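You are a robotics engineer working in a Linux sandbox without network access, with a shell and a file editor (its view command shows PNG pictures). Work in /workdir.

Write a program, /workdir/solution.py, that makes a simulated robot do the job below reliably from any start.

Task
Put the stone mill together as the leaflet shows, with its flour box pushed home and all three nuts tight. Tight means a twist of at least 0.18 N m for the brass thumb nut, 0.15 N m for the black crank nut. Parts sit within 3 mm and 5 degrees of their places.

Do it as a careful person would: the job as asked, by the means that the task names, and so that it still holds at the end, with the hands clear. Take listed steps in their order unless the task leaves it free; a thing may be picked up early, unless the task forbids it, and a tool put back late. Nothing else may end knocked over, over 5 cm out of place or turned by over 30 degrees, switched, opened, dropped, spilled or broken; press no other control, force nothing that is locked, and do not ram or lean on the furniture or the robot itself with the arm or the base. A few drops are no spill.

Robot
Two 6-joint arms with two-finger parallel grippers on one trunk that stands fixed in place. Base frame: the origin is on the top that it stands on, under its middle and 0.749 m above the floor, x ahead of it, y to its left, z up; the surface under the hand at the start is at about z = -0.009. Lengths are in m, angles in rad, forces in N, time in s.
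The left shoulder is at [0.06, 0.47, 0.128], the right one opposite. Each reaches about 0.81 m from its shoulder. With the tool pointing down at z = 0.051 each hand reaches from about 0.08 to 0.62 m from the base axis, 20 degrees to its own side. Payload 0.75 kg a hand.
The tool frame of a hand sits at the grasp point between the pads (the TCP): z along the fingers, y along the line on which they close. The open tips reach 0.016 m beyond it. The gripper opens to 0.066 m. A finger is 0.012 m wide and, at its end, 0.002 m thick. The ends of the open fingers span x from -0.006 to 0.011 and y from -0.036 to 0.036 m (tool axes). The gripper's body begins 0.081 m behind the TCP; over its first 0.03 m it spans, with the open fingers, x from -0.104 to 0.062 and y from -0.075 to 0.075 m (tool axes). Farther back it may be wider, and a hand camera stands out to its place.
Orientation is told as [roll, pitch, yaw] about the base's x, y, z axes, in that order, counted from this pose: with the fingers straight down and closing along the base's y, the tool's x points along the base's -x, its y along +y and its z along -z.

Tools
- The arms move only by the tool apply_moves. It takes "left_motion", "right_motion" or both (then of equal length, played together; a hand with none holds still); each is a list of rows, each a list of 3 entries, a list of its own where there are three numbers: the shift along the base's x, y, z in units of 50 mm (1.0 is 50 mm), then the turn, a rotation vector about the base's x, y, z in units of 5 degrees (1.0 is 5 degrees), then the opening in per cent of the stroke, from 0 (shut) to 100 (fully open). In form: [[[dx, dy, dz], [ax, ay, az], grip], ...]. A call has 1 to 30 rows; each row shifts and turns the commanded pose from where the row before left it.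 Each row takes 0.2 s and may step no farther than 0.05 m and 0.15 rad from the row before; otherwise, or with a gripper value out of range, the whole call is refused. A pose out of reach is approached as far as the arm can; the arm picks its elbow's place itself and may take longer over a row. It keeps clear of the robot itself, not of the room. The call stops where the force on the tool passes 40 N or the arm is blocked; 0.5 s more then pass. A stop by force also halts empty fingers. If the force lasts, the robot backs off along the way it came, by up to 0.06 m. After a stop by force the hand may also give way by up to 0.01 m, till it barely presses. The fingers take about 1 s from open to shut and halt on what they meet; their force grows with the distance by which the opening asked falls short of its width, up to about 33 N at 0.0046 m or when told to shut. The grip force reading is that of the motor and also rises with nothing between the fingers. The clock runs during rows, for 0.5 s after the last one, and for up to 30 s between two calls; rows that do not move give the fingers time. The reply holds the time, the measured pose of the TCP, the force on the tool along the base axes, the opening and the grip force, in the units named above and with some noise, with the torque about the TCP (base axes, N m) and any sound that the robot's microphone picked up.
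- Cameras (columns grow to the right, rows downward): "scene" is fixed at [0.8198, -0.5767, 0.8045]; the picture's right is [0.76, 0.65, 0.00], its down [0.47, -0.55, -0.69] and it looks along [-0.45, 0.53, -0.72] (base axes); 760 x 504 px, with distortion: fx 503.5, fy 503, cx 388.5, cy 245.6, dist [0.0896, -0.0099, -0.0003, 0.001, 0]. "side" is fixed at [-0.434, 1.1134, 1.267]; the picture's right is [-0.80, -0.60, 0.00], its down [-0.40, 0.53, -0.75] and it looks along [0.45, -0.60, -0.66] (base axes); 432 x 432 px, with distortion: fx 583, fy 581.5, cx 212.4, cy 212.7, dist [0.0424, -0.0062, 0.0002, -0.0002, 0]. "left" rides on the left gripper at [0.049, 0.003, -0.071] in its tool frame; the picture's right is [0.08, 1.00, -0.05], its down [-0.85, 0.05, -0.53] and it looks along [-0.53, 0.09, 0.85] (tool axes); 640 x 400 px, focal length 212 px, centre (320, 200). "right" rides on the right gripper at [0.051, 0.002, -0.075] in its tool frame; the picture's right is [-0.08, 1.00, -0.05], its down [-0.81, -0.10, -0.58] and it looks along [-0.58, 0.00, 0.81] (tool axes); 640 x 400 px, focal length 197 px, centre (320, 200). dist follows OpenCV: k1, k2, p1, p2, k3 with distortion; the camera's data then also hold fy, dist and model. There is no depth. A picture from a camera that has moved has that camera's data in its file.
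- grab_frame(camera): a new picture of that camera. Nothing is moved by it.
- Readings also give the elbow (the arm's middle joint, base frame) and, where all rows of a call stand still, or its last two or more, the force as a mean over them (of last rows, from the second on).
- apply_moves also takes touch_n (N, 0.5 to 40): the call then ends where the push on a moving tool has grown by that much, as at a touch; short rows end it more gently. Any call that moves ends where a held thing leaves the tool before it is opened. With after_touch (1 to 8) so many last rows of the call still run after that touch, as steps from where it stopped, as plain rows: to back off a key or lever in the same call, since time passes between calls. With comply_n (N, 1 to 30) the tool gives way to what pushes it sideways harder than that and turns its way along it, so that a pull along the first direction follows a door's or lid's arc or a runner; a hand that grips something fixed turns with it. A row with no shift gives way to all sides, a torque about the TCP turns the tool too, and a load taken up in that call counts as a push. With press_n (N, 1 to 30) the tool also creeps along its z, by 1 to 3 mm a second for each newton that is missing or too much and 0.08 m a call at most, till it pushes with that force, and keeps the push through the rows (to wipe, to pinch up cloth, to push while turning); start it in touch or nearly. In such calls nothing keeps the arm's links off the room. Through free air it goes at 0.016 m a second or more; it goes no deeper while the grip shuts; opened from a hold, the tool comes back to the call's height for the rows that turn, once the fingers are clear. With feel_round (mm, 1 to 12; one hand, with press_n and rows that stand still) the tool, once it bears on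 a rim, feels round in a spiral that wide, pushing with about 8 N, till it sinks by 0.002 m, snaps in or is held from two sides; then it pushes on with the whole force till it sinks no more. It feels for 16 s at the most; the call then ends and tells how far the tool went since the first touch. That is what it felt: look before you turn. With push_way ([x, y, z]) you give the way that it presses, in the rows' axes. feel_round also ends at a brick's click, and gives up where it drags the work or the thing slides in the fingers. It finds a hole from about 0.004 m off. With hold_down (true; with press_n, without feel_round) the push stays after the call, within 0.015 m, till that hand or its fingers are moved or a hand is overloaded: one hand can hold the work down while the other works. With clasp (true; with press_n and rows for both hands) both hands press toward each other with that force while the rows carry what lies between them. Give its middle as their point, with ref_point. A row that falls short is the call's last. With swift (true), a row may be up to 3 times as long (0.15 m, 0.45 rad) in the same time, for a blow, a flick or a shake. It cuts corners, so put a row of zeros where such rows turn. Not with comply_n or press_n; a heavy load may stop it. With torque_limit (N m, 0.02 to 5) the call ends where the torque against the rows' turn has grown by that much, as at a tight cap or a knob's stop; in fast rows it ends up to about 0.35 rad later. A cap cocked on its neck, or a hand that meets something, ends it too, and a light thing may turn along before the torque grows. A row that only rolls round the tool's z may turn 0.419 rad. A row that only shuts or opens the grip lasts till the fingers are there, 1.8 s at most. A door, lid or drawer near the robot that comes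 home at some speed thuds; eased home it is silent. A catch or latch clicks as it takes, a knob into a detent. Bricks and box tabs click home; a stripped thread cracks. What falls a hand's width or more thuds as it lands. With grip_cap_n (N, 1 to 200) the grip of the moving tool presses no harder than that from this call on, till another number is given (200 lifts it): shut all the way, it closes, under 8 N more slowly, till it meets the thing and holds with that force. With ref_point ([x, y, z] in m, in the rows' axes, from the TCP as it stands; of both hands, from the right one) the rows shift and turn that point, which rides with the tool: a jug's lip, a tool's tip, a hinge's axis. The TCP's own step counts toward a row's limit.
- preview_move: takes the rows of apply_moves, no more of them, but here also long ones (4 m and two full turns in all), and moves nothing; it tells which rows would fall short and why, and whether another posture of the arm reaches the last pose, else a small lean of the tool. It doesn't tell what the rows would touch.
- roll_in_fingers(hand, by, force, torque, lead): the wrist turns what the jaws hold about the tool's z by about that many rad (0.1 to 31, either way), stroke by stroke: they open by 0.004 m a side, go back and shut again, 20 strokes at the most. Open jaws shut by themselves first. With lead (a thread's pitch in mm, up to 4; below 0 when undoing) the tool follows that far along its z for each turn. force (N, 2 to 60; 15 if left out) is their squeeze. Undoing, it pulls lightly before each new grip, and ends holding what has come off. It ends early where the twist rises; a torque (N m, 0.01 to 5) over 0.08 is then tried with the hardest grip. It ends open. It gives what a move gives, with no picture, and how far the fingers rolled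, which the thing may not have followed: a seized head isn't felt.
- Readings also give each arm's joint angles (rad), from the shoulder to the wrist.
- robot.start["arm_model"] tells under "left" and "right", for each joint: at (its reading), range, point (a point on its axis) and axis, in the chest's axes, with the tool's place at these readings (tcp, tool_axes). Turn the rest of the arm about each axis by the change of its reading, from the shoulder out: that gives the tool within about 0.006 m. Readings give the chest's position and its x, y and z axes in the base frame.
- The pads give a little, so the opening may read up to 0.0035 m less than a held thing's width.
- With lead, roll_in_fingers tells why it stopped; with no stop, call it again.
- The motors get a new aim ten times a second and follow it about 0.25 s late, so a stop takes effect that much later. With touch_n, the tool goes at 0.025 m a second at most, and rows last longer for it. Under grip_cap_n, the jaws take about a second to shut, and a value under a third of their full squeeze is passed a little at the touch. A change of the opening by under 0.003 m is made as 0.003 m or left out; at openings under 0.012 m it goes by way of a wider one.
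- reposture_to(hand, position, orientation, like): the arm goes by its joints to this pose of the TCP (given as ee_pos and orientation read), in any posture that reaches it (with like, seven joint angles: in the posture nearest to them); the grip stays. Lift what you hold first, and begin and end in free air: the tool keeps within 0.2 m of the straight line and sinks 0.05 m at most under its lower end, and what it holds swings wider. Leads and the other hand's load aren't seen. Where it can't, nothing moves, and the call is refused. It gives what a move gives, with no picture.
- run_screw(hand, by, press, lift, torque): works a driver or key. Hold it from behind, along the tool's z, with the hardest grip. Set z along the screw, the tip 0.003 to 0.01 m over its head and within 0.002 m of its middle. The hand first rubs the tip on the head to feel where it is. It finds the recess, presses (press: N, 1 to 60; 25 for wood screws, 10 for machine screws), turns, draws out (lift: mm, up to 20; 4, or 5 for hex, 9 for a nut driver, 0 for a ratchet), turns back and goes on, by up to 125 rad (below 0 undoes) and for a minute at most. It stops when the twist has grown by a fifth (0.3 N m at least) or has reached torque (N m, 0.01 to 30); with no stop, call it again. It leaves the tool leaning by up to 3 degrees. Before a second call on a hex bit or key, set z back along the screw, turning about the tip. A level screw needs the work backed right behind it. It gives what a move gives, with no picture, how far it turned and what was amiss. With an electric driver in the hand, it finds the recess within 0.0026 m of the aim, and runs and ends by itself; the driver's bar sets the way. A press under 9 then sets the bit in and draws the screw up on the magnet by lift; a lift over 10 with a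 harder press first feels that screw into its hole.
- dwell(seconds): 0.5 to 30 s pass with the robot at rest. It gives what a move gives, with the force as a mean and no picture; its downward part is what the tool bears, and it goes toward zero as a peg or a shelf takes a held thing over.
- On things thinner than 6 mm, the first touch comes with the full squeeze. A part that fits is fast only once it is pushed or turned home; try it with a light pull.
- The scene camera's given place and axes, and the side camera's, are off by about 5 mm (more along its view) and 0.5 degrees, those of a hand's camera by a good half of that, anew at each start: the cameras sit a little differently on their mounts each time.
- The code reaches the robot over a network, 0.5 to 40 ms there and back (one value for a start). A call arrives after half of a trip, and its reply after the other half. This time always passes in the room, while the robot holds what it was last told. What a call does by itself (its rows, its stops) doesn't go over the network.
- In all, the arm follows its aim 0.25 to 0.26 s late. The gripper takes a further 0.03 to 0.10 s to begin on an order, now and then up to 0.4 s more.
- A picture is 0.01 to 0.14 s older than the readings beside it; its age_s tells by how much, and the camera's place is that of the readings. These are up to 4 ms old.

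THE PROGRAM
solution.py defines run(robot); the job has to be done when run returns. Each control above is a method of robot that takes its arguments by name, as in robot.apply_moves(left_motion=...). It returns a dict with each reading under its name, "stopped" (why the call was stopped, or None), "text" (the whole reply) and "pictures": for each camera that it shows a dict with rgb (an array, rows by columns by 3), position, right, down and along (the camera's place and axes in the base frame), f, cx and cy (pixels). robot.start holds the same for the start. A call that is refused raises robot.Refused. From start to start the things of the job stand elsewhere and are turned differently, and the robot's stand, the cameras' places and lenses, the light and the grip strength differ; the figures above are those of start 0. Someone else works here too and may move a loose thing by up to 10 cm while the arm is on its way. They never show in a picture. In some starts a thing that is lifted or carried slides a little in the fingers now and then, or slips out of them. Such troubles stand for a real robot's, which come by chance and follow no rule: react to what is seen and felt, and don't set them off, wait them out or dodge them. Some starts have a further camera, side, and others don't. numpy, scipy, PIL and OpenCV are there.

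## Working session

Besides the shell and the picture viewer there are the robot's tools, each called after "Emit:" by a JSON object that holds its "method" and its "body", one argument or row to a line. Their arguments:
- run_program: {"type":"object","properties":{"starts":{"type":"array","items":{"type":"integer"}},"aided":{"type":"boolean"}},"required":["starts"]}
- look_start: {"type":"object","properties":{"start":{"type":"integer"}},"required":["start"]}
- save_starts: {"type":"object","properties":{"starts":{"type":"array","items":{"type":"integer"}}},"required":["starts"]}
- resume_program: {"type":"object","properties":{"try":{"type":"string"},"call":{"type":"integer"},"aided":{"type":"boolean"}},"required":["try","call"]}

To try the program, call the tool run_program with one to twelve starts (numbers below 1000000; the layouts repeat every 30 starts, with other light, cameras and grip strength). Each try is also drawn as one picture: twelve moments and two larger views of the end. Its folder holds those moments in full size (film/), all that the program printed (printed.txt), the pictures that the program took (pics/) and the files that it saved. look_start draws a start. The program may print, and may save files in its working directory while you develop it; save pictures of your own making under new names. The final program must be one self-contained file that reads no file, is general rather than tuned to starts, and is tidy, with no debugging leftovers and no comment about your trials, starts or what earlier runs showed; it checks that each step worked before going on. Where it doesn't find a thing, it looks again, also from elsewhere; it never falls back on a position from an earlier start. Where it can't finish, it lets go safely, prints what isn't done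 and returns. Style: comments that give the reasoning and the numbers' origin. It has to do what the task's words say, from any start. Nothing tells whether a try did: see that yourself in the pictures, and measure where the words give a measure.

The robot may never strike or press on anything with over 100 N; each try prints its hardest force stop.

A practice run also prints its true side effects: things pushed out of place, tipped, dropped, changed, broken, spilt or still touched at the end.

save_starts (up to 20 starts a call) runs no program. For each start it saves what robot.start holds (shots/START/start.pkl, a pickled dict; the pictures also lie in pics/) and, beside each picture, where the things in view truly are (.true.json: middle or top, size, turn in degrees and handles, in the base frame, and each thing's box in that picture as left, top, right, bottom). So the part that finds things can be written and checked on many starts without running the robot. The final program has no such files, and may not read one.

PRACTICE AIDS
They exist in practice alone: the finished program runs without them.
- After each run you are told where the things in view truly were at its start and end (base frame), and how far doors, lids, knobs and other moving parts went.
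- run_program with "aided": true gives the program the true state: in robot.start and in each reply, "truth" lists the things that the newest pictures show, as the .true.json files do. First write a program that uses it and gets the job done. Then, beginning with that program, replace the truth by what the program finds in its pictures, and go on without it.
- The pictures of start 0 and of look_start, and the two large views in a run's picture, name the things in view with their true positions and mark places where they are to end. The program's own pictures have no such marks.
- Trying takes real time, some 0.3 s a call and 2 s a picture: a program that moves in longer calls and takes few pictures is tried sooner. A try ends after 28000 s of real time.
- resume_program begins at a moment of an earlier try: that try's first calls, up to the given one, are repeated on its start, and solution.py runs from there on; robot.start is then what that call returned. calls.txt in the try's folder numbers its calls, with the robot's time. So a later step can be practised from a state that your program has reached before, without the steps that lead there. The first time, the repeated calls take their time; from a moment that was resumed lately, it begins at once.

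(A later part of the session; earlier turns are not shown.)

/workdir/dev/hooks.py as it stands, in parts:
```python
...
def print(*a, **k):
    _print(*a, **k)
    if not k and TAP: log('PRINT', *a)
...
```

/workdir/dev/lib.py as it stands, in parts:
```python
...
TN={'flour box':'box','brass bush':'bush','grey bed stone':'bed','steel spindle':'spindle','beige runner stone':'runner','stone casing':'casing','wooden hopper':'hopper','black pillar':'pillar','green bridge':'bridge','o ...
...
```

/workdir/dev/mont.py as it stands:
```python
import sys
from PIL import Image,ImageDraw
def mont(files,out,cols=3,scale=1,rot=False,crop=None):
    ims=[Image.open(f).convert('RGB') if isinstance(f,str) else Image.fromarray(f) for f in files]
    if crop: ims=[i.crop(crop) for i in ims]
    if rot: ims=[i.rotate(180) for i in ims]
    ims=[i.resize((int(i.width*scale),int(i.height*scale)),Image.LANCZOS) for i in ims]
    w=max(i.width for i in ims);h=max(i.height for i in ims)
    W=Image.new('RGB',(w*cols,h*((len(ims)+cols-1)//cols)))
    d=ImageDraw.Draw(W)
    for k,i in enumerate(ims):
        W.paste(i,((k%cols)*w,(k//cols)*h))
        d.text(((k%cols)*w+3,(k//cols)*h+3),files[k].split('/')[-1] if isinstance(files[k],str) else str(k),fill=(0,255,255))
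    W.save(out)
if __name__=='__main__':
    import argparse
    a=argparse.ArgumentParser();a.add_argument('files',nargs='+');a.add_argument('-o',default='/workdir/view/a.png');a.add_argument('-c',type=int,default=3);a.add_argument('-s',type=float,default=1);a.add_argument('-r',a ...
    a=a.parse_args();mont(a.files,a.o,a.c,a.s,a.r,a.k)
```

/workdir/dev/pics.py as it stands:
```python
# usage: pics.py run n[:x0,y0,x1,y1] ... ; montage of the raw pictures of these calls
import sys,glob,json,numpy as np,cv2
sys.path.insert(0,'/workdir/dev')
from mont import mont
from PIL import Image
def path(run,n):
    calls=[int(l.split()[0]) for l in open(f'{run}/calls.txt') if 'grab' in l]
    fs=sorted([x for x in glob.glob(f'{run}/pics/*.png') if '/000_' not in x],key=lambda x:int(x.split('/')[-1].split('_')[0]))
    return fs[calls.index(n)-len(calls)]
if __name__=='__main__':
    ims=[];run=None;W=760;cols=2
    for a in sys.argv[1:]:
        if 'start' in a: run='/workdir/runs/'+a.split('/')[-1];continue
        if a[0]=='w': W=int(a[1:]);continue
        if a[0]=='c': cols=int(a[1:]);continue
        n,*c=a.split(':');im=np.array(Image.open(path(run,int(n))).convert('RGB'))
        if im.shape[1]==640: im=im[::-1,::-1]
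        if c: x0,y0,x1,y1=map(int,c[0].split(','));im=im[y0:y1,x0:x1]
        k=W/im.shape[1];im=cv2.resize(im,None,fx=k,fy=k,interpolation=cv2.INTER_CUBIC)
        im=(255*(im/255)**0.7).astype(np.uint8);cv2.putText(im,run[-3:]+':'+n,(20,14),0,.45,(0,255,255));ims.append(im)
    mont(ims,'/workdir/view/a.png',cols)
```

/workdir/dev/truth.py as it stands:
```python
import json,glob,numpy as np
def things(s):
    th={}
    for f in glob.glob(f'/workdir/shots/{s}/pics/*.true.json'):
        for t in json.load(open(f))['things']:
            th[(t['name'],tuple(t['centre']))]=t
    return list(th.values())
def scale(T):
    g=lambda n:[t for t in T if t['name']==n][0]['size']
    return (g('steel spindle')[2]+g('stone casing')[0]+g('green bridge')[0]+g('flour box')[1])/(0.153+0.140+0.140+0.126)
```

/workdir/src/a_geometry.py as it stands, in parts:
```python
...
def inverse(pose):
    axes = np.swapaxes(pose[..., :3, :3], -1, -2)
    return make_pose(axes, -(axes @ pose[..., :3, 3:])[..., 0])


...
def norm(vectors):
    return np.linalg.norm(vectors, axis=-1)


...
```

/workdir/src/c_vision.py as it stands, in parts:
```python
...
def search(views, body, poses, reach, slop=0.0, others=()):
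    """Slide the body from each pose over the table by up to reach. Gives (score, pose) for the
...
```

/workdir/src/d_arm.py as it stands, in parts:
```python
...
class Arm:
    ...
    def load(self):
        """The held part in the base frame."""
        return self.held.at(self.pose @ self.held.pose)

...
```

Emit:
{"method": "run_program", "body": {
  "starts": [372,373,374,375,376,377,378,379,380,381,382,384]
}}

```text
start 372: the program ran to its end; ended at 2356 s after 1139 calls; force stops 2, the hardest at 40 N; side effects: none; picture: runs/037_start372/film.png
truly, at the start (base frame, m): flour box middle [0.524, -0.108, 0.015], turned -102.0 degrees; brass bush middle [0.167, -0.163, 0.007], turned -98.0 degrees; grey bed stone middle [0.24, 0.453, 0.003], turned -102.0 degrees; steel spindle middle [0.528, 0.077, 0.074], turned -11.0 degrees; beige runner stone middle [0.609, 0.022, 0.005], turned -147.0 degrees; stone casing middle [0.132, 0.157, 0.017], turned 162.0 degrees; wooden hopper middle [0.339, 0.483, 0.017], turned -179.0 degrees; black pillar middle [0.424, 0.598, 0.017], turned 73.0 degrees; black pillar middle [0.021, 0.321, 0.017], turned 34.0 degrees; green bridge middle [0.391, -0.311, 0.0], turned 154.0 degrees; orange crank middle [0.313, -0.166, 0.021], turned -87.0 degrees; brass thumb nut middle [0.231, -0.068, 0.003], turned 15.0 degrees; brass thumb nut middle [0.261, 0.62, 0.003], turned -70.0 degrees; black crank nut middle [0.322, -0.032, 0.004], turned 82.0 degrees; leaflet middle [0.597, 0.43, 0.138], turned -88.0 degrees; spindle block middle [0.528, 0.077, 0.008], turned -110.0 degrees
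truly, at the end (base frame, m): flour box middle [0.311, 0.141, 0.024], turned -87.0 degrees; brass bush middle [0.331, 0.143, 0.061], turned -132.0 degrees; grey bed stone middle [0.331, 0.143, 0.07], turned -86.0 degrees; steel spindle middle [0.331, 0.142, 0.127], turned -4.0 degrees; beige runner stone middle [0.331, 0.143, 0.087], turned 1.0 degrees; stone casing middle [0.332, 0.142, 0.084], turned -87.0 degrees; wooden hopper middle [0.332, 0.142, 0.12], turned 157.0 degrees; black pillar middle [0.328, 0.199, 0.128], turned -72.0 degrees; black pillar middle [0.334, 0.086, 0.128], turned -128.0 degrees; green bridge middle [0.331, 0.142, 0.155], turned 93.0 degrees; orange crank middle [0.333, 0.101, 0.208], turned -87.0 degrees; brass thumb nut middle [0.328, 0.199, 0.168], turned 174.0 degrees; brass thumb nut middle [0.334, 0.087, 0.168], turned -81.0 degrees; black crank nut middle [0.331, 0.141, 0.204], turned 28.0 degrees; leaflet middle [0.597, 0.43, 0.138], turned -88.0 degrees
At the bed: seen from close by, the bed needs another hold.
At the runner: seen from close by, the runner needs another hold.
The mill is put together.

start 373: the program ran to its end; ended at 2558 s after 1289 calls; force stops 1, the hardest at 40 N; side effects: none; picture: runs/037_start373/film.png
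truly, at the start (base frame, m): flour box middle [0.222, 0.085, 0.019], turned -33.0 degrees; brass bush middle [0.309, 0.26, 0.011], turned 147.0 degrees; grey bed stone middle [0.647, -0.102, 0.007], turned 123.0 degrees; steel spindle middle [0.509, -0.052, 0.076], turned 81.0 degrees; beige runner stone middle [0.434, 0.248, 0.009], turned -37.0 degrees; stone casing middle [0.492, 0.102, 0.021], turned 89.0 degrees; wooden hopper middle [0.326, -0.117, 0.021], turned -94.0 degrees; black pillar middle [0.246, 0.487, 0.021], turned 82.0 degrees; black pillar middle [0.223, 0.288, 0.021], turned -97.0 degrees; green bridge middle [0.219, -0.196, 0.005], turned -106.0 degrees; orange crank middle [0.468, -0.305, 0.025], turned 180.0 degrees; brass thumb nut middle [0.421, -0.018, 0.007], turned -26.0 degrees; brass thumb nut middle [0.101, 0.049, 0.007], turned 108.0 degrees; black crank nut middle [0.51, -0.233, 0.009], turned -120.0 degrees; spindle block middle [0.509, -0.052, 0.012], turned -82.0 degrees
truly, at the end (base frame, m): flour box middle [0.363, 0.11, 0.028], turned -88.0 degrees; brass bush middle [0.382, 0.111, 0.064], turned 99.0 degrees; grey bed stone middle [0.382, 0.111, 0.072], turned 91.0 degrees; steel spindle middle [0.383, 0.111, 0.127], turned 84.0 degrees; beige runner stone middle [0.382, 0.111, 0.089], turned 179.0 degrees; stone casing middle [0.383, 0.111, 0.085], turned 92.0 degrees; wooden hopper middle [0.383, 0.11, 0.121], turned -78.0 degrees; black pillar middle [0.381, 0.166, 0.128], turned -97.0 degrees; black pillar middle [0.384, 0.056, 0.128], turned -168.0 degrees; green bridge middle [0.383, 0.111, 0.154], turned -88.0 degrees; orange crank middle [0.384, 0.072, 0.206], turned -88.0 degrees; brass thumb nut middle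 [0.381, 0.166, 0.167], turned 67.0 degrees; brass thumb nut middle [0.384, 0.057, 0.167], turned -42.0 degrees; black crank nut middle [0.383, 0.11, 0.201], turned -125.0 degrees; leaflet middle [0.584, 0.508, 0.126], turned -80.0 degrees
At the bed: seen from close by, the bed needs another hold.
At the spindle: seen from close by, the spindle needs another hold.
At the runner: seen from close by, the runner needs another hold.
The mill is put together.

start 374: the program ran to its end; ended at 3073 s after 1584 calls; force stops 2, the hardest at 41 N; side effects: none; picture: runs/037_start374/film.png
truly, at the start (base frame, m): flour box middle [0.483, 0.418, 0.012], turned 135.0 degrees; brass bush middle [0.274, -0.145, 0.003], turned -129.0 degrees; grey bed stone middle [0.451, -0.249, -0.001], turned 125.0 degrees; steel spindle middle [0.366, -0.19, 0.073], turned -66.0 degrees; beige runner stone middle [0.143, 0.129, 0.001], turned -103.0 degrees; stone casing middle [0.26, 0.429, 0.014], turned -5.0 degrees; wooden hopper middle [0.202, -0.008, 0.013], turned -34.0 degrees; black pillar middle [0.306, 0.204, 0.014], turned -160.0 degrees; black pillar middle [0.37, 0.3, 0.014], turned -159.0 degrees; green bridge middle [0.104, -0.328, -0.004], turned 160.0 degrees; orange crank middle [0.553, -0.186, 0.018], turned -89.0 degrees; brass thumb nut middle [0.543, -0.406, -0.001], turned -168.0 degrees; brass thumb nut middle [0.43, 0.202, -0.001], turned 48.0 degrees; black crank nut middle [0.38, -0.264, 0.001], turned -162.0 degrees; spindle block middle [0.366, -0.191, 0.004], turned -90.0 degrees
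truly, at the end (base frame, m): flour box middle [0.38, 0.02, 0.021], turned -90.0 degrees; brass bush middle [0.401, 0.021, 0.06], turned 21.0 degrees; grey bed stone middle [0.401, 0.021, 0.068], turned -90.0 degrees; steel spindle middle [0.401, 0.021, 0.128], turned -91.0 degrees; beige runner stone middle [0.401, 0.021, 0.087], turned -177.0 degrees; stone casing middle [0.401, 0.021, 0.083], turned -90.0 degrees; wooden hopper middle [0.401, 0.021, 0.121], turned -82.0 degrees; black pillar middle [0.401, 0.08, 0.129], turned 111.0 degrees; black pillar middle [0.401, -0.038, 0.129], turned 96.0 degrees; green bridge middle [0.402, 0.021, 0.157], turned -90.0 degrees; orange crank middle [0.401, -0.021, 0.213], turned -90.0 degrees; brass thumb nut middle [0.401, -0.038, 0.17], turned 57.0 degrees; brass thumb nut middle [0.401, 0.079, 0.171], turned -86.0 degrees; black crank nut middle [0.401, 0.02, 0.208], turned 16.0 degrees; spindle block middle [0.365, -0.192, 0.004], turned -90.0 degrees
At the bed: seen from close by, the bed needs another hold.
At the spindle: seen from close by, the spindle needs another hold.
At the runner: seen from close by, the runner needs another hold.
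At the casing: the casing isn't where it was.
At the casing: the casing slipped out of the fingers.
At the bridge: the bridge had to be dragged into reach.
The mill is put together.

start 375: the program ran to its end; ended at 2453 s after 1287 calls; force stops 2, the hardest at 40 N; side effects: none; picture: runs/037_start375/film.png
truly, at the start (base frame, m): flour box middle [0.169, 0.276, 0.014], turned 21.0 degrees; brass bush middle [0.295, -0.196, 0.006], turned 180.0 degrees; grey bed stone middle [0.188, 0.093, 0.002], turned -43.0 degrees; steel spindle middle [0.586, -0.112, 0.072], turned 48.0 degrees; beige runner stone middle [0.224, -0.247, 0.003], turned 148.0 degrees; stone casing middle [0.191, -0.075, 0.016], turned 144.0 degrees; wooden hopper middle [0.313, 0.38, 0.015], turned -83.0 degrees; black pillar middle [0.447, 0.131, 0.016], turned 130.0 degrees; black pillar middle [0.498, -0.03, 0.016], turned 140.0 degrees; green bridge middle [0.418, -0.246, -0.002], turned 69.0 degrees; orange crank middle [0.362, -0.51, 0.02], turned 3.0 degrees; brass thumb nut middle [0.489, -0.118, 0.001], turned 10.0 degrees; brass thumb nut middle [0.306, -0.309, 0.001], turned -142.0 degrees; black crank nut middle [0.525, -0.389, 0.003], turned -43.0 degrees; leaflet middle [0.595, 0.239, 0.116], turned -90.0 degrees; spindle block middle [0.586, -0.112, 0.007], turned -82.0 degrees
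truly, at the end (base frame, m): flour box middle [0.33, -0.073, 0.022], turned -84.0 degrees; brass bush middle [0.35, -0.072, 0.06], turned 31.0 degrees; grey bed stone middle [0.35, -0.072, 0.068], turned -84.0 degrees; steel spindle middle [0.35, -0.073, 0.126], turned 89.0 degrees; beige runner stone middle [0.35, -0.072, 0.086], turned -175.0 degrees; stone casing middle [0.35, -0.073, 0.082], turned -84.0 degrees; wooden hopper middle [0.35, -0.072, 0.119], turned -77.0 degrees; black pillar middle [0.344, -0.016, 0.127], turned 47.0 degrees; black pillar middle [0.355, -0.128, 0.127], turned -168.0 degrees; green bridge middle [0.35, -0.073, 0.154], turned 96.0 degrees; orange crank middle [0.355, -0.113, 0.207], turned -83.0 degrees; brass thumb nut middle [0.344, -0.016, 0.166], turned 139.0 degrees; brass thumb nut middle [0.356, -0.128, 0.166], turned 102.0 degrees; black crank nut middle [0.35, -0.074, 0.202], turned -23.0 degrees
At the bed: seen from close by, the bed needs another hold.
At the spindle: seen from close by, the spindle needs another hold.
At the runner: seen from close by, the runner needs another hold.
The mill is put together.

start 376: the program ran to its end; ended at 3641 s after 2029 calls; force stops 1, the hardest at 40 N; side effects: mill pillar on the floor; picture: runs/037_start376/film.png
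truly, at the start (base frame, m): flour box middle [0.464, 0.295, 0.011], turned 77.0 degrees; brass bush middle [0.273, 0.2, 0.004], turned 78.0 degrees; grey bed stone middle [0.501, -0.163, 0.0], turned -17.0 degrees; steel spindle middle [0.62, -0.038, 0.067], turned -166.0 degrees; beige runner stone middle [0.291, 0.021, 0.001], turned 156.0 degrees; stone casing middle [0.256, 0.495, 0.013], turned 20.0 degrees; wooden hopper middle [0.142, -0.27, 0.013], turned -64.0 degrees; black pillar middle [0.515, 0.467, 0.013], turned 72.0 degrees; black pillar middle [0.56, 0.12, 0.013], turned -72.0 degrees; green bridge middle [0.269, 0.077, -0.003], turned -175.0 degrees; orange crank middle [0.381, -0.261, 0.017], turned -50.0 degrees; brass thumb nut middle [0.571, -0.187, -0.001], turned 97.0 degrees; brass thumb nut middle [0.154, 0.016, -0.001], turned 92.0 degrees; black crank nut middle [0.33, 0.134, 0.001], turned 169.0 degrees; spindle block middle [0.62, -0.038, 0.005], turned -106.0 degrees
truly, at the end (base frame, m): flour box middle [0.393, 0.074, 0.02], turned -91.0 degrees; brass bush middle [0.412, 0.075, 0.055], turned -45.0 degrees; grey bed stone middle [0.412, 0.074, 0.063], turned -92.0 degrees; steel spindle middle [0.413, 0.074, 0.117], turned -99.0 degrees; beige runner stone middle [0.413, 0.075, 0.079], turned -4.0 degrees; stone casing middle [0.412, 0.074, 0.076], turned 89.0 degrees; wooden hopper middle [0.413, 0.074, 0.111], turned -42.0 degrees; black pillar middle [2.403, -0.219, -0.738], turned 106.0 degrees; black pillar middle [0.414, 0.128, 0.118], turned -52.0 degrees; green bridge middle [0.413, 0.074, 0.144], turned 89.0 degrees; orange crank middle [0.412, 0.036, 0.194], turned -91.0 degrees; brass thumb nut middle [0.414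, 0.128, 0.156], turned -177.0 degrees; brass thumb nut middle [0.411, 0.021, 0.156], turned 124.0 degrees; black crank nut middle [0.413, 0.073, 0.19], turned -7.0 degrees
At the box: seen from close by, the runner needs another hold.
At the bed: seen from close by, the bed needs another hold.
At the spindle: seen from close by, the spindle needs another hold.
At the hopper: the hopper isn't where it was.
At the pillar: the pillar doesn't go on.
At the bridge: the hopper has left its seat.
At the bridge: the bridge is stuck above its seat.
At the bridge: the bridge is stuck above its seat.
At the bridge: the bridge is stuck above its seat.
At the bridge: the bridge is stuck above its seat.
The mill is put together.

start 377: the program ran to its end; ended at 2285 s after 1062 calls; force stops 2, the hardest at 40 N; side effects: none; picture: runs/037_start377/film.png
truly, at the start (base frame, m): flour box middle [0.022, -0.231, 0.014], turned 49.0 degrees; brass bush middle [0.356, 0.118, 0.006], turned 159.0 degrees; grey bed stone middle [0.179, 0.22, 0.002], turned -143.0 degrees; steel spindle middle [0.171, -0.128, 0.07], turned -40.0 degrees; beige runner stone middle [0.019, 0.144, 0.003], turned 10.0 degrees; stone casing middle [0.375, 0.28, 0.016], turned -158.0 degrees; wooden hopper middle [0.601, 0.296, 0.015], turned 161.0 degrees; black pillar middle [0.486, 0.118, 0.016], turned -14.0 degrees; black pillar middle [0.32, -0.036, 0.016], turned 49.0 degrees; green bridge middle [0.293, -0.113, -0.001], turned 108.0 degrees; orange crank middle [-0.078, -0.053, 0.019], turned -42.0 degrees; brass thumb nut middle [0.073, -0.041, 0.002], turned -156.0 degrees; brass thumb nut middle [0.268, 0.238, 0.002], turned -44.0 degrees; black crank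 nut middle [0.07, 0.072, 0.003], turned 36.0 degrees; spindle block middle [0.171, -0.128, 0.007], turned -90.0 degrees; leaflet middle [0.661, 0.078, 0.121], turned -138.0 degrees
truly, at the end (base frame, m): flour box middle [0.226, 0.093, 0.022], turned -141.0 degrees; brass bush middle [0.238, 0.078, 0.058], turned -54.0 degrees; grey bed stone middle [0.238, 0.078, 0.066], turned -140.0 degrees; steel spindle middle [0.238, 0.078, 0.121], turned -58.0 degrees; beige runner stone middle [0.238, 0.078, 0.082], turned -52.0 degrees; stone casing middle [0.238, 0.078, 0.079], turned 39.0 degrees; wooden hopper middle [0.238, 0.078, 0.114], turned 127.0 degrees; black pillar middle [0.196, 0.044, 0.121], turned -110.0 degrees; black pillar middle [0.281, 0.113, 0.121], turned -5.0 degrees; green bridge middle [0.238, 0.078, 0.147], turned 39.0 degrees; orange crank middle [0.207, 0.054, 0.198], turned -140.0 degrees; brass thumb nut middle [0.28, 0.112, 0.159], turned -47.0 degrees; brass thumb nut middle [0.196, 0.044, 0.159], turned -39.0 degrees; black crank nut middle [0.236, 0.077, 0.194], turned -44.0 degrees
At the box: seen from close by, the bed needs another hold.
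At the spindle: seen from close by, the spindle needs another hold.
The mill is put together.

start 378: the program ran to its end; ended at 2790 s after 1395 calls; force stops 0; side effects: none; picture: runs/037_start378/film.png
truly, at the start (base frame, m): flour box middle [0.454, 0.399, 0.014], turned 49.0 degrees; brass bush middle [0.444, -0.229, 0.006], turned -113.0 degrees; grey bed stone middle [0.118, -0.189, 0.002], turned 125.0 degrees; steel spindle middle [0.551, -0.016, 0.071], turned 179.0 degrees; beige runner stone middle [0.485, 0.22, 0.004], turned 165.0 degrees; stone casing middle [0.291, 0.412, 0.016], turned 146.0 degrees; wooden hopper middle [0.433, -0.015, 0.016], turned -61.0 degrees; black pillar middle [0.317, 0.565, 0.016], turned 45.0 degrees; black pillar middle [0.036, 0.347, 0.016], turned 179.0 degrees; green bridge middle [0.306, 0.174, -0.001], turned -84.0 degrees; orange crank middle [0.546, -0.138, 0.02], turned 148.0 degrees; brass thumb nut middle [0.204, 0.167, 0.002], turned -76.0 degrees; brass thumb nut middle [0.543, 0.148, 0.002], turned -36.0 degrees; black crank nut middle [0.335, -0.155, 0.004], turned -20.0 degrees; leaflet middle [0.653, 0.441, 0.134], turned -86.0 degrees; spindle block middle [0.551, -0.017, 0.007], turned -55.0 degrees
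truly, at the end (base frame, m): flour box middle [0.379, 0.134, 0.023], turned -86.0 degrees; grey bed stone middle [0.398, 0.136, 0.067], turned 93.0 degrees; steel spindle middle [0.399, 0.135, 0.123], turned 175.0 degrees; beige runner stone middle [0.399, 0.136, 0.084], turned -179.0 degrees; stone casing middle [0.398, 0.136, 0.081], turned 94.0 degrees; wooden hopper middle [0.399, 0.136, 0.116], turned 7.0 degrees; black pillar middle [0.402, 0.08, 0.124], turned -31.0 degrees; black pillar middle [0.395, 0.191, 0.124], turned -17.0 degrees; green bridge middle [0.399, 0.136, 0.15], turned -86.0 degrees; orange crank middle [0.401, 0.096, 0.202], turned -86.0 degrees; brass thumb nut middle [0.402, 0.081, 0.162], turned 19.0 degrees; brass thumb nut middle [0.395, 0.19, 0.162], turned 53.0 degrees; black crank nut middle [0.398, 0.134, 0.197], turned -6.0 degrees
At the box: the bridge slipped out of the fingers.
At the box: the bridge slipped out of the fingers.
At the bed: seen from close by, the bed needs another hold.
At the bed: the bed slipped out of the fingers.
At the bed: seen from close by, the bed needs another hold.
At the spindle: seen from close by, the spindle needs another hold.
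At the spindle: the spindle slipped out of the fingers.
At the runner: seen from close by, the runner needs another hold.
At the hopper: the hopper slipped out of the fingers.
The mill is put together.

start 379: the program ran to its end; ended at 2528 s after 1329 calls; force stops 7, the hardest at 40 N; side effects: none; picture: runs/037_start379/film.png
truly, at the start (base frame, m): flour box middle [0.454, 0.356, 0.02], turned -17.0 degrees; brass bush middle [0.304, -0.142, 0.012], turned -45.0 degrees; grey bed stone middle [0.545, -0.028, 0.008], turned -23.0 degrees; steel spindle middle [0.387, -0.188, 0.077], turned -89.0 degrees; beige runner stone middle [0.28, 0.258, 0.009], turned -99.0 degrees; stone casing middle [0.226, 0.12, 0.022], turned 72.0 degrees; wooden hopper middle [0.085, -0.263, 0.021], turned -133.0 degrees; black pillar middle [0.578, 0.023, 0.022], turned -78.0 degrees; black pillar middle [0.424, 0.153, 0.022], turned -80.0 degrees; green bridge middle [0.309, -0.258, 0.005], turned 103.0 degrees; orange crank middle [0.431, -0.345, 0.026], turned -37.0 degrees; brass thumb nut middle [0.539, 0.197, 0.007], turned 85.0 degrees; brass thumb nut middle [0.171, -0.326, 0.007], turned -173.0 degrees; black crank nut middle [0.413, -0.472, 0.009], turned 88.0 degrees; spindle block middle [0.387, -0.188, 0.013], turned -118.0 degrees; leaflet middle [0.694, 0.335, 0.137], turned -97.0 degrees
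truly, at the end (base frame, m): flour box middle [0.368, 0.029, 0.028], turned -94.0 degrees; brass bush middle [0.388, 0.028, 0.065], turned 60.0 degrees; grey bed stone middle [0.387, 0.028, 0.073], turned -95.0 degrees; steel spindle middle [0.388, 0.028, 0.129], turned -101.0 degrees; beige runner stone middle [0.388, 0.028, 0.09], turned 175.0 degrees; stone casing middle [0.388, 0.028, 0.086], turned -94.0 degrees; wooden hopper middle [0.388, 0.029, 0.122], turned -92.0 degrees; black pillar middle [0.392, 0.083, 0.13], turned -111.0 degrees; black pillar middle [0.383, -0.027, 0.13], turned -82.0 degrees; green bridge middle [0.388, 0.028, 0.156], turned 86.0 degrees; orange crank middle [0.385, -0.011, 0.208], turned -94.0 degrees; brass thumb nut middle [0.392, 0.083, 0.168], turned -138.0 degrees; brass thumb nut middle [0.384, -0.027, 0.168], turned 150.0 degrees; black crank nut middle [0.387, 0.027, 0.204], turned 57.0 degrees; spindle block middle [0.386, -0.19, 0.013], turned -118.0 degrees
At the bed: seen from close by, the bed needs another hold.
At the spindle: seen from close by, the spindle needs another hold.
At the runner: seen from close by, the runner needs another hold.
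The mill is put together.

start 380: the program ran to its end; ended at 2965 s after 1537 calls; force stops 2, the hardest at 40 N; side effects: none; picture: runs/037_start380/film.png
truly, at the start (base frame, m): flour box middle [0.073, -0.258, 0.01], turned -71.0 degrees; brass bush middle [0.662, 0.143, 0.003], turned -19.0 degrees; grey bed stone middle [0.09, 0.213, -0.001], turned 39.0 degrees; steel spindle middle [0.198, 0.34, 0.065], turned -14.0 degrees; beige runner stone middle [0.306, -0.028, 0.0], turned -177.0 degrees; stone casing middle [0.492, 0.237, 0.012], turned -141.0 degrees; wooden hopper middle [0.063, 0.086, 0.012], turned -129.0 degrees; black pillar middle [0.171, -0.05, 0.012], turned -139.0 degrees; black pillar middle [-0.07, -0.148, 0.012], turned -39.0 degrees; green bridge middle [0.403, 0.323, -0.004], turned 53.0 degrees; orange crank middle [0.5, 0.542, 0.016], turned 111.0 degrees; brass thumb nut middle [0.342, 0.237, -0.001], turned 140.0 degrees; brass thumb nut middle [0.556, 0.12, -0.001], turned -112.0 degrees; black crank nut middle [0.393, 0.492, 0.0], turned -170.0 degrees; spindle block middle [0.198, 0.34, 0.004], turned 40.0 degrees
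truly, at the end (base frame, m): flour box middle [0.236, 0.148, 0.019], turned 45.0 degrees; brass bush middle [0.223, 0.161, 0.054], turned -99.0 degrees; grey bed stone middle [0.223, 0.161, 0.061], turned 45.0 degrees; steel spindle middle [0.223, 0.161, 0.116], turned -53.0 degrees; beige runner stone middle [0.223, 0.16, 0.078], turned -48.0 degrees; stone casing middle [0.223, 0.16, 0.075], turned 45.0 degrees; wooden hopper middle [0.224, 0.16, 0.109], turned -83.0 degrees; black pillar middle [0.26, 0.198, 0.116], turned -154.0 degrees; black pillar middle [0.186, 0.123, 0.116], turned -56.0 degrees; green bridge middle [0.223, 0.161, 0.142], turned -135.0 degrees; orange crank middle [0.25, 0.187, 0.192], turned 44.0 degrees; brass thumb nut middle [0.26, 0.198, 0.154], turned 117.0 degrees; brass thumb nut middle [0.186, 0.123, 0.154], turned 131.0 degrees; black crank nut middle [0.224, 0.161, 0.187], turned -124.0 degrees; spindle block middle [0.197, 0.341, 0.004], turned 40.0 degrees
At the bush: the bush slipped out of the fingers.
At the bed: seen from close by, the bed needs another hold.
At the bed: the bed slipped out of the fingers.
At the bed: seen from close by, the bed needs another hold.
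At the bed: the bed has turned too far in the fingers.
At the bed: the bed slipped out of the fingers.
At the bed: seen from close by, the bed needs another hold.
At the spindle: seen from close by, the spindle needs another hold.
At the hopper: the hopper slipped out of the fingers.
The mill is put together.

start 381: the program ran to its end; ended at 2498 s after 1265 calls; force stops 1, the hardest at 40 N; side effects: none; picture: runs/037_start381/film.png
truly, at the start (base frame, m): flour box middle [0.346, 0.226, 0.015], turned -108.0 degrees; brass bush middle [0.437, 0.141, 0.007], turned 108.0 degrees; grey bed stone middle [0.282, -0.024, 0.003], turned -7.0 degrees; steel spindle middle [0.509, -0.187, 0.074], turned 68.0 degrees; beige runner stone middle [0.2, 0.072, 0.004], turned -81.0 degrees; stone casing middle [0.45, -0.391, 0.017], turned -57.0 degrees; wooden hopper middle [0.263, 0.4, 0.016], turned -167.0 degrees; black pillar middle [0.527, 0.118, 0.017], turned 171.0 degrees; black pillar middle [0.526, 0.29, 0.017], turned 111.0 degrees; green bridge middle [0.349, -0.212, 0.0], turned -101.0 degrees; orange crank middle [0.152, -0.09, 0.021], turned -129.0 degrees; brass thumb nut middle [0.597, 0.02, 0.002], turned 16.0 degrees; brass thumb nut middle [0.306, -0.122, 0.002], turned 59.0 degrees; black crank nut middle [0.122, -0.294, 0.004], turned 126.0 degrees; spindle block middle [0.509, -0.187, 0.008], turned -82.0 degrees
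truly, at the end (base frame, m): flour box middle [0.357, 0.016, 0.024], turned -95.0 degrees; brass bush middle [0.377, 0.015, 0.062], turned 88.0 degrees; grey bed stone middle [0.378, 0.015, 0.07], turned 85.0 degrees; steel spindle middle [0.377, 0.014, 0.128], turned 85.0 degrees; beige runner stone middle [0.377, 0.015, 0.088], turned -5.0 degrees; stone casing middle [0.377, 0.016, 0.084], turned 85.0 degrees; wooden hopper middle [0.377, 0.016, 0.121], turned 77.0 degrees; black pillar middle [0.383, 0.072, 0.129], turned 148.0 degrees; black pillar middle [0.373, -0.041, 0.129], turned 89.0 degrees; green bridge middle [0.377, 0.015, 0.156], turned -95.0 degrees; orange crank middle [0.376, -0.026, 0.21], turned -93.0 degrees; brass thumb nut middle [0.382, 0.072, 0.169], turned -159.0 degrees; brass thumb nut middle [0.372, -0.042, 0.169], turned -117.0 degrees; black crank nut middle [0.378, 0.013, 0.205], turned 34.0 degrees
At the box: seen from close by, the bed needs another hold.
At the box: seen from close by, the runner needs another hold.
At the spindle: seen from close by, the spindle needs another hold.
At the runner: the runner isn't where it was.
At the runner: seen from close by, the runner needs another hold.
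At the pillar: the hopper has left its seat.
The mill is put together.

start 382: the program ran to its end; ended at 3253 s after 1700 calls; force stops 0; side effects: mill knob on the floor; picture: runs/037_start382/film.png
truly, at the start (base frame, m): flour box middle [0.119, 0.304, 0.013], turned -72.0 degrees; brass bush middle [0.433, -0.317, 0.005], turned 19.0 degrees; grey bed stone middle [0.177, 0.016, 0.001], turned -11.0 degrees; steel spindle middle [0.382, -0.275, 0.073], turned 55.0 degrees; beige runner stone middle [0.124, -0.283, 0.002], turned 95.0 degrees; stone casing middle [0.191, -0.173, 0.015], turned -91.0 degrees; wooden hopper middle [0.385, 0.103, 0.014], turned -110.0 degrees; black pillar middle [0.251, 0.21, 0.015], turned -143.0 degrees; black pillar middle [0.378, 0.231, 0.015], turned 82.0 degrees; green bridge middle [0.564, -0.25, -0.003], turned -164.0 degrees; orange crank middle [0.481, -0.415, 0.019], turned 85.0 degrees; brass thumb nut middle [0.337, -0.466, 0.0], turned -110.0 degrees; brass thumb nut middle [0.483, -0.123, 0.0], turned -116.0 degrees; black crank nut middle [0.077, -0.104, 0.002], turned -11.0 degrees; spindle block middle [0.382, -0.275, 0.006], turned -109.0 degrees; leaflet middle [0.621, 0.281, 0.121], turned -96.0 degrees
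truly, at the end (base frame, m): flour box middle [0.325, -0.047, 0.022], turned -90.0 degrees; grey bed stone middle [0.346, -0.048, 0.069], turned -90.0 degrees; steel spindle middle [0.345, -0.049, 0.128], turned 96.0 degrees; beige runner stone middle [0.345, -0.048, 0.087], turned -176.0 degrees; stone casing middle [0.346, -0.048, 0.083], turned -90.0 degrees; wooden hopper middle [0.347, -0.048, 0.121], turned -80.0 degrees; black pillar middle [0.345, -0.106, 0.129], turned -142.0 degrees; black pillar middle [0.346, 0.009, 0.129], turned -10.0 degrees; green bridge middle [0.345, -0.049, 0.157], turned -90.0 degrees; orange crank middle [0.351, -0.092, 0.208], turned -84.0 degrees; brass thumb nut middle [0.345, -0.106, 0.17], turned 81.0 degrees; brass thumb nut middle [0.346, 0.01, 0.17], turned 48.0 degrees; black crank nut middle [-3.151, -0.537, -0.734], turned -179.0 degrees; spindle block middle [0.38, -0.276, 0.006], turned -109.0 degrees
At the box: seen from close by, the bed needs another hold.
At the spindle: seen from close by, the spindle needs another hold.
At the runner: seen from close by, the runner needs another hold.
At the crank nut: the crank nut has come off.
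Stopped, since the crank nut is nowhere to be seen. Not done: crank nut.

start 384: the program ran to its end; ended at 2715 s after 1443 calls; force stops 3, the hardest at 40 N; side effects: none; picture: runs/037_start384/film.png
truly, at the start (base frame, m): flour box middle [0.224, 0.325, 0.012], turned 22.0 degrees; brass bush middle [0.227, -0.488, 0.004], turned 115.0 degrees; grey bed stone middle [0.154, 0.119, 0.0], turned -56.0 degrees; steel spindle middle [0.505, -0.172, 0.068], turned -8.0 degrees; beige runner stone middle [0.475, -0.038, 0.002], turned 114.0 degrees; stone casing middle [0.447, 0.114, 0.014], turned 69.0 degrees; wooden hopper middle [0.217, -0.143, 0.013], turned 178.0 degrees; black pillar middle [0.222, -0.054, 0.014], turned 22.0 degrees; black pillar middle [0.256, 0.159, 0.014], turned 73.0 degrees; green bridge middle [0.164, -0.224, -0.003], turned 4.0 degrees; orange crank middle [0.452, -0.456, 0.018], turned 9.0 degrees; brass thumb nut middle [0.116, -0.008, 0.0], turned -66.0 degrees; brass thumb nut middle [0.403, -0.277, 0.0], turned 21.0 degrees; black crank nut middle [0.53, -0.271, 0.001], turned 7.0 degrees; spindle block middle [0.505, -0.172, 0.005], turned -100.0 degrees
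truly, at the end (base frame, m): flour box middle [0.365, -0.096, 0.02], turned -83.0 degrees; brass bush middle [0.384, -0.094, 0.056], turned 80.0 degrees; grey bed stone middle [0.384, -0.094, 0.064], turned -83.0 degrees; steel spindle middle [0.384, -0.094, 0.119], turned 0.0 degrees; beige runner stone middle [0.384, -0.094, 0.081], turned 6.0 degrees; stone casing middle [0.384, -0.094, 0.077], turned 97.0 degrees; wooden hopper middle [0.385, -0.093, 0.112], turned -174.0 degrees; black pillar middle [0.391, -0.147, 0.119], turned 147.0 degrees; black pillar middle [0.378, -0.041, 0.119], turned 94.0 degrees; green bridge middle [0.384, -0.094, 0.145], turned 97.0 degrees; orange crank middle [0.389, -0.132, 0.196], turned -83.0 degrees; brass thumb nut middle [0.378, -0.04, 0.157], turned 85.0 degrees; brass thumb nut middle [0.39, -0.147, 0.157], turned 57.0 degrees; black crank nut middle [0.385, -0.095, 0.192], turned 73.0 degrees
At the box: seen from close by, the runner needs another hold.
At the bed: seen from close by, the bed needs another hold.
The mill is put together.
```

```bash
cd /workdir; ls runs/037_start376 runs/037_start376/pics | head -20; cat > dev/nearmill.py <<'EOF'
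# nearmill.py run x y : list the pictures with the camera's place relative to the mill
import sys,json,numpy as np
sys.path.insert(0,'/workdir/dev')
from pics import path
run='/workdir/runs/'+sys.argv[1];c=np.array([float(sys.argv[2]),float(sys.argv[3]),0]);lo,hi=map(int,sys.argv[4:6])
o=[]
for l in open(run+'/calls.txt'):
    n=int(l.split()[0])
    if 'grab' in l and lo<=n<=hi:
        f=path(run,n);p=json.load(open(f[:-3]+'json'))
        tip=np.array(p['position'])+0.097*np.array(p['along'])-c
        o.append('%d%s(%d,%d,%d)'%(n,f.split('_')[-1][0],*(tip*1000)))
print(' '.join(o))
EOF
python dev/nearmill.py 037_start376 0.412 0.074 600 900
```

```text
runs/037_start376:
calls.txt
film
film.png
pics
printed.txt
solution.py

runs/037_start376/pics:
000_left.json
000_left.png
000_right.json
000_right.png
000_scene.json
000_scene.png
000_side.json
000_side.png
003_left.json
003_left.png
007_left.json
600l(1,-46,184) 602l(1,-46,189) 606l(3,-47,185) 608l(2,-45,189) 611l(2,-47,185) 613l(1,-46,191) 616l(2,-47,185) 618l(3,-47,190) 621l(2,-47,186) 623l(3,-45,190) 626l(3,-47,186) 628l(1,-48,189) 631l(3,-48,186) 633l(4,-46,189) 636l(4,-47,185) 638l(2,-46,185) 640l(1,-47,186) 642l(4,-47,190) 646l(-112,287,55) 655l(-109,271,77) 657l(-98,275,51) 663l(-97,276,73) 666l(-4,-63,222) 668l(-2,-63,202) 678l(-3,-64,131) 681l(-4,-63,170) 687l(150,52,73) 689l(146,53,41) 701l(145,52,66) 704l(3,61,213) 706l(3,59,196) 718l(3,59,128) 722l(4,58,168) 727l(-14,-12,205) 730l(-9,7,200) 734l(-3,11,163) 737l(-58,-48,143) 744l(-34,10,168) 746l(-34,10,146) 751l(-35,10,125) 753l(-33,8,129) 758l(-33,6,119) 761l(-33,6,159) 767l(-14,-9,202) 771l(-8,9,200) 775l(-264,201,42) 777l(-265,202,19) 783l(-266,201,42) 787l(3,6,220) 789l(4,7,203) 792l(1,7,192) 794l(2,6,186) 796l(3,7,182) 798l(1,7,179) 800l(2,7,172) 802l(1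,7,166) 804l(1,8,161) 806l(1,7,155) 809l(2,7,142) 812l(2,8,182) 817l(-25,5,214) 820l(-13,4,215) 825l(3,6,183) 827l(3,6,157) 832l(2,5,140) 834l(2,6,142) 836l(1,6,141) 839l(1,6,180) 844l(-26,4,217) 847l(-12,4,215) 852l(-1,-10,189) 854l(0,-10,165) 859l(-1,-10,143) 861l(-1,-9,148) 863l(-1,-9,146) 866l(0,-8,183) 871l(20,9,206) 875l(-51,-36,186) 881l(1,6,176) 883l(0,6,154) 889l(1,6,131) 891l(0,6,133) 893l(0,6,133) 896l(2,7,170)
```

```bash
cd /workdir && python dev/pics.py 037_start376 600 636 678 681 706 718 722 727 730 w500 c3
```

```text
(no output)
```

View /workdir/view/a.png

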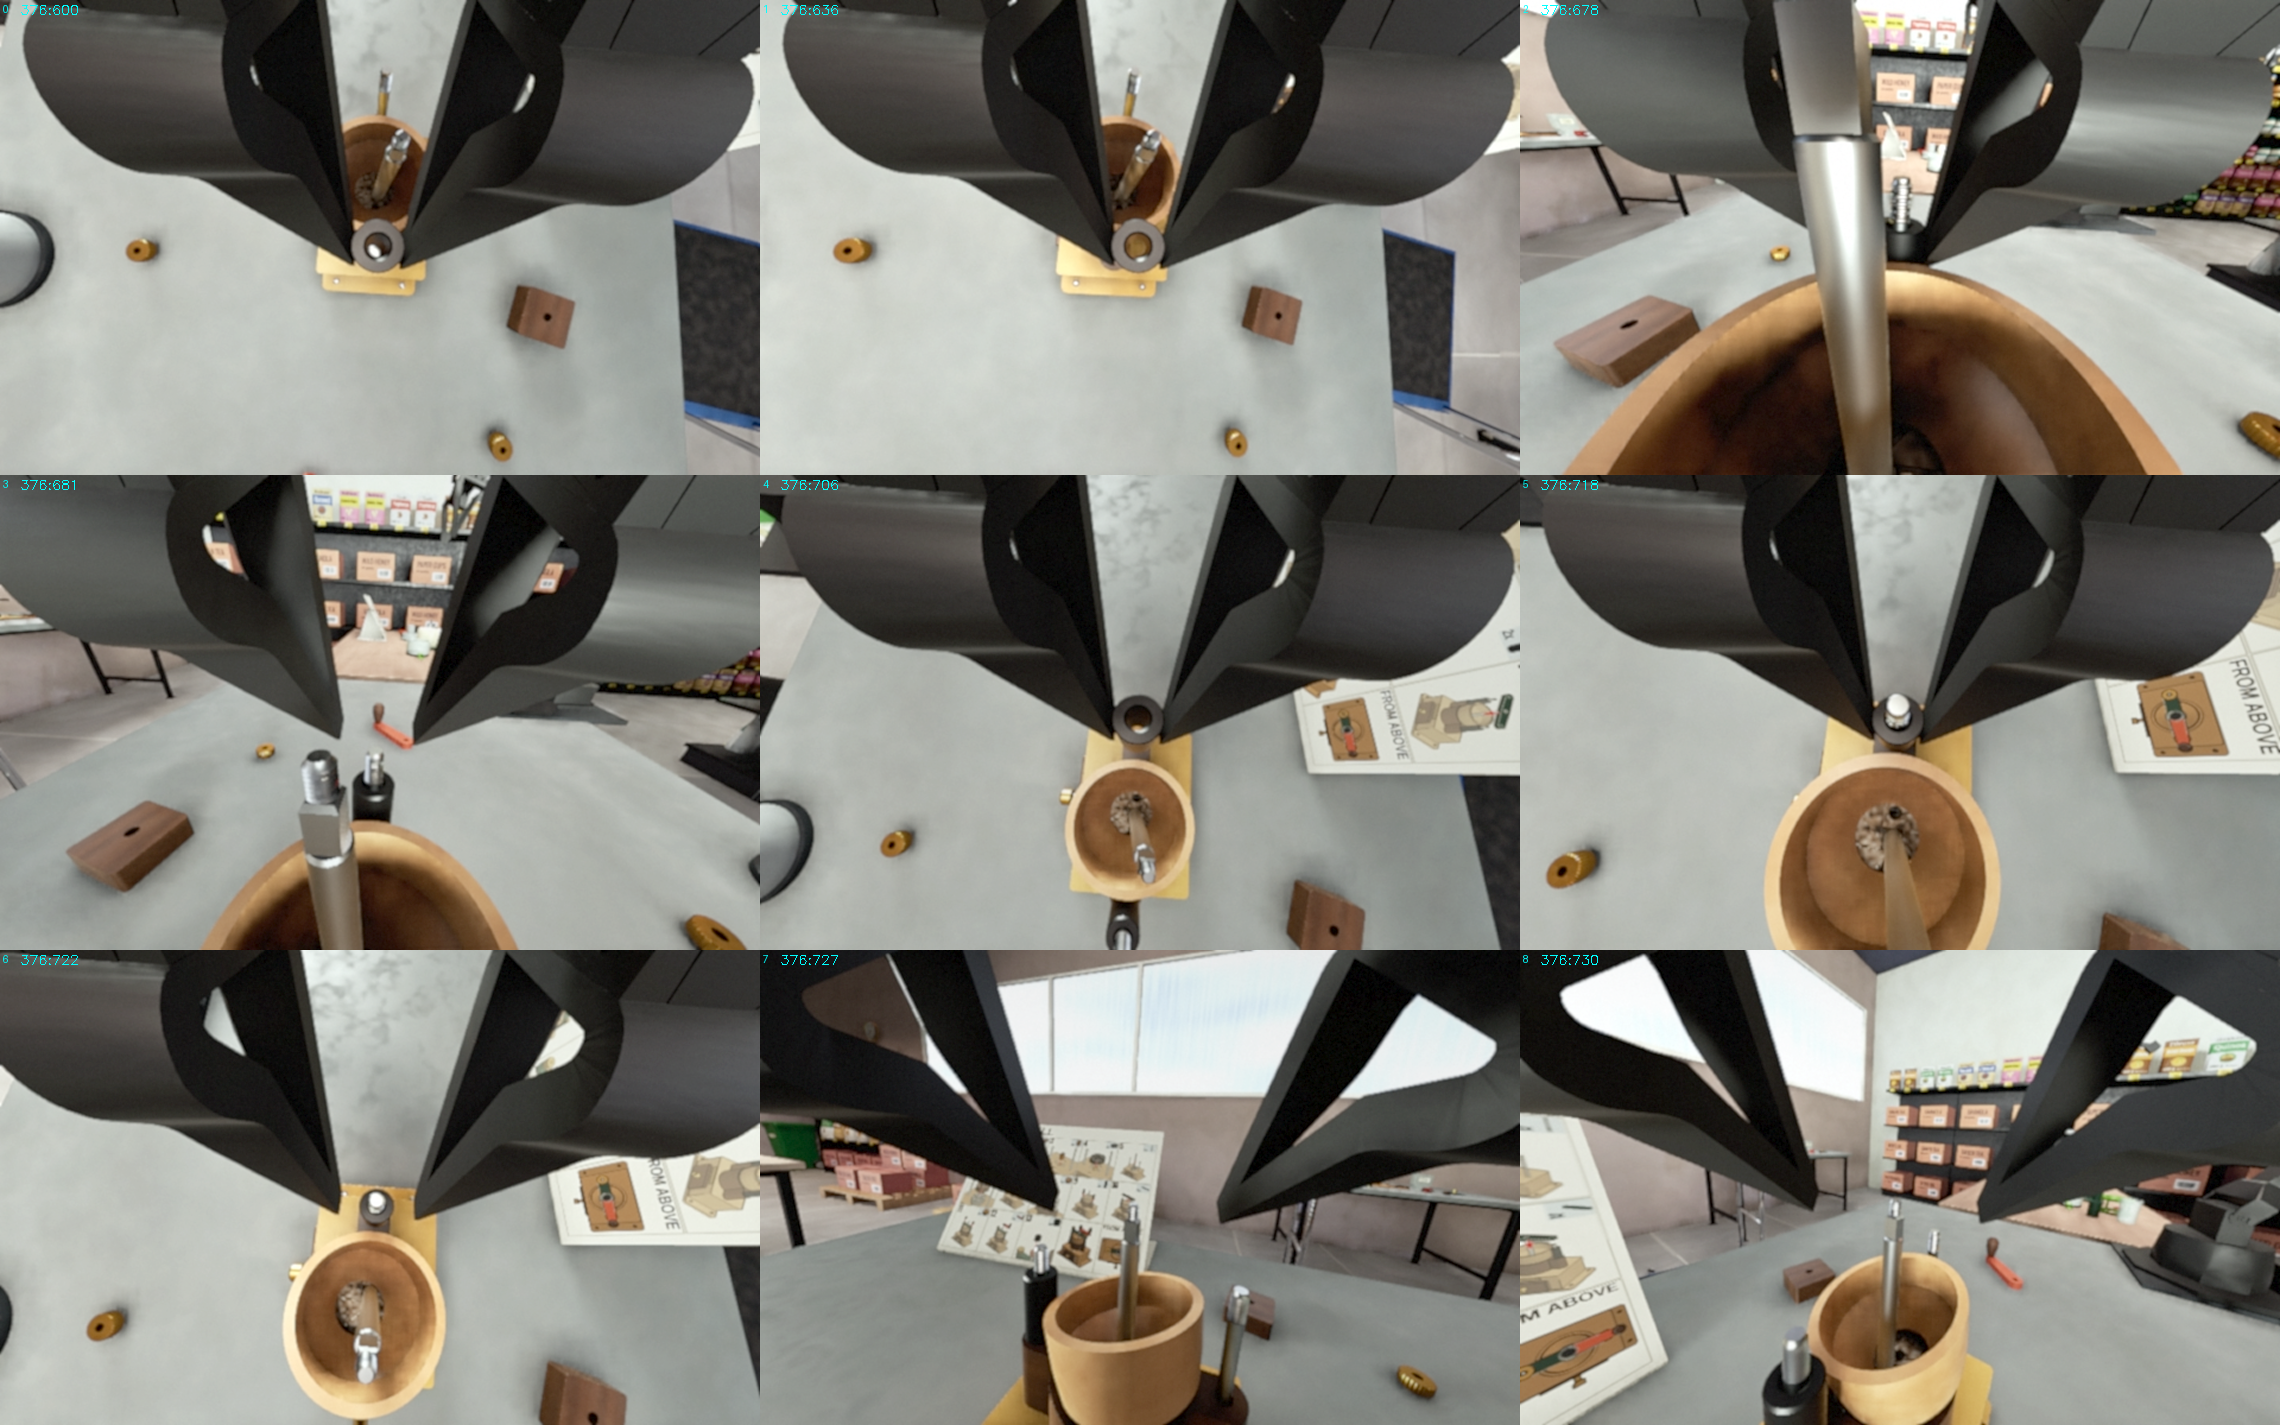

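```bash
cd /workdir && cat > dev/pops.py <<'EOF'
from lib import *
import re
for f in sorted(glob.glob('runs/0[23]*/out.log')):
    r=f[:-8]
    if int(r[5:8]) not in (28,29,32,33,36): continue
    V=pickle.load(open(r+'/log.pkl','rb'))[0]
    steps=[(int(m[1]),int(m[2]),m[3]) for l in open(f) for m in [re.search(r'\[(\d+) (\d+)s\] ===== (.*)',l)] if m]
    last={};out=[]
    for v in V:
        if not v['mill']: continue
        B=v['mill'][0][1];names=[b[0] for b in v['mill']];ev=[]
        for t in v['truth'] or []:
            n=TN.get(t['name'])
            if n not in('hopper','pillar','bush'): continue
            p=(inverse(B)@np.r_[t['centre'],1])[:3]*1000
            if norm(p[:2])>75: continue
            key=n[0]+('' if n!='pillar' else '+-'[int(p[1]<0)])
            seated=any(b[0]==n and norm(b[1][:2,3]-t['centre'][:2])<.02 for b in v['mill'])
            if seated:
                if key in last:
                    d=(t['yaw']-last[key][0]+180)%360-180
                    if abs(d)>6 or t['tilt']>3>=last[key][1]: ev.append('%s%+d%s'%(key,d,'^%d'%t['tilt']*(t['tilt']>3)))
                last[key]=(t['yaw'],t['tilt'])
            else: last.pop(key,None)
        if ev: out.append('%d[%s] %s'%(v['n'],[s for s in steps if s[0]<=v['n']][-1][2][:3],','.join(ev)))
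    out=[o for o in out if not re.search(r'\] b[+-]\d+$',o)]
    if out: print(r[5:],'; '.join(out))
EOF
python dev/pops.py | cut -c1-260
```

```text
029_start193 1054[cra] h+12
032_start277 1231[cra] h-11
032_start281 651[pil] h+7
032_start290 1315[cra] b+8,h+8
033_start323 632[bri] h+32,p--140; 678[bri] h-16^13,p--40,p+-14
033_start325 753[bri] b+2^5
033_start327 757[bri] h-10
036_start337 636[bri] h-41^11
036_start343 589[pil] h-21^13
036_start355 472[run] b+2^5
036_start357 680[bri] b-11,h+14^12
```

```bash
cd /workdir && python dev/nearmill.py 037_start382 0.345 -0.048 880 1420
```

```text
914l(-15,61,216) 917l(46,92,195) 924r(-14,-47,205) 936r(1,-74,226) 939r(-42,-65,222) 943r(7,-9,222) 947r(-17,-2,220) 952r(142,-366,49) 954r(143,-366,25) 960r(144,-365,48) 965r(-8,-36,248) 967r(-8,-36,230) 970r(-7,-36,218) 972r(-8,-37,213) 974r(-8,-37,207) 976r(-7,-36,202) 978r(-8,-36,198) 980r(-8,-35,197) 983r(-8,-36,235) 989r(-274,-39,59) 991r(-274,-38,35) 997r(-273,-38,58) 1001r(4,8,257) 1003r(4,7,240) 1010r(6,9,226) 1013r(6,8,261) 1020r(-5,-116,243) 1028l(1,7,236)
```

```bash
cd /workdir && python dev/nearmill.py 037_start382 0.345 -0.048 1420 1500; sed -n '1028,1045p' runs/037_start382/calls.txt | tr '\n' ' '; python dev/pics.py 037_start382 1003:200,100,440,300 1010:200,100,440,300 1013:200,130,440,330 1020:200,100,440,300 1028:200,130,440,330 w480 c3; ls runs/037_start382/film
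```

```text
1427l(-13,18,255) 1430l(45,36,229) 1433l(45,37,250) 1436l(-12,18,271) 1439r(-93,-170,195) 1442r(169,-102,192) 1445r(-167,-130,192) 1448r(-250,12,195) 1451r(73,-168,194) 1454r(168,-101,251) 1459l(57,99,183) 1462l(-126,131,188) 1467r(-120,-319,185) 1470r(-209,-243,193) 1473r(69,-186,191) 1476r(119,-304,187) 1481l(-96,285,186) 1484l(68,284,189) 1489r(-92,-431,186) 1492r(-222,-608,185) 1495r(-172,-578,186) 1498r(-323,-231,188)
1028 2053.9 s grab_frame 1029 2055.3 s apply_moves 1030 2058.2 s apply_moves 1031 2061.3 s apply_moves 1032 2062.6 s apply_moves 1033 2065.9 s apply_moves 1034 2066.6 s reposture_to 1035 2067.4 s apply_moves 1036 2068.1 s apply_moves 1037 2071.2 s apply_moves 1038 2074.3 s apply_moves 1039 2075.8 s apply_moves 1040 2079.2 s apply_moves 1041 2079.9 s reposture_to 1042 2080.6 s apply_moves 1043 2083.7 s apply_moves 1044 2087.4 s apply_moves 1045 2088.9 s apply_moves 00_0s.png
01_75s.png
02_146s.png
03_260s.png
04_469s.png
05_724s.png
06_1159s.png
07_1426s.png
08_1762s.png
09_2167s.png
10_2665s.png
11_3253s.png
```

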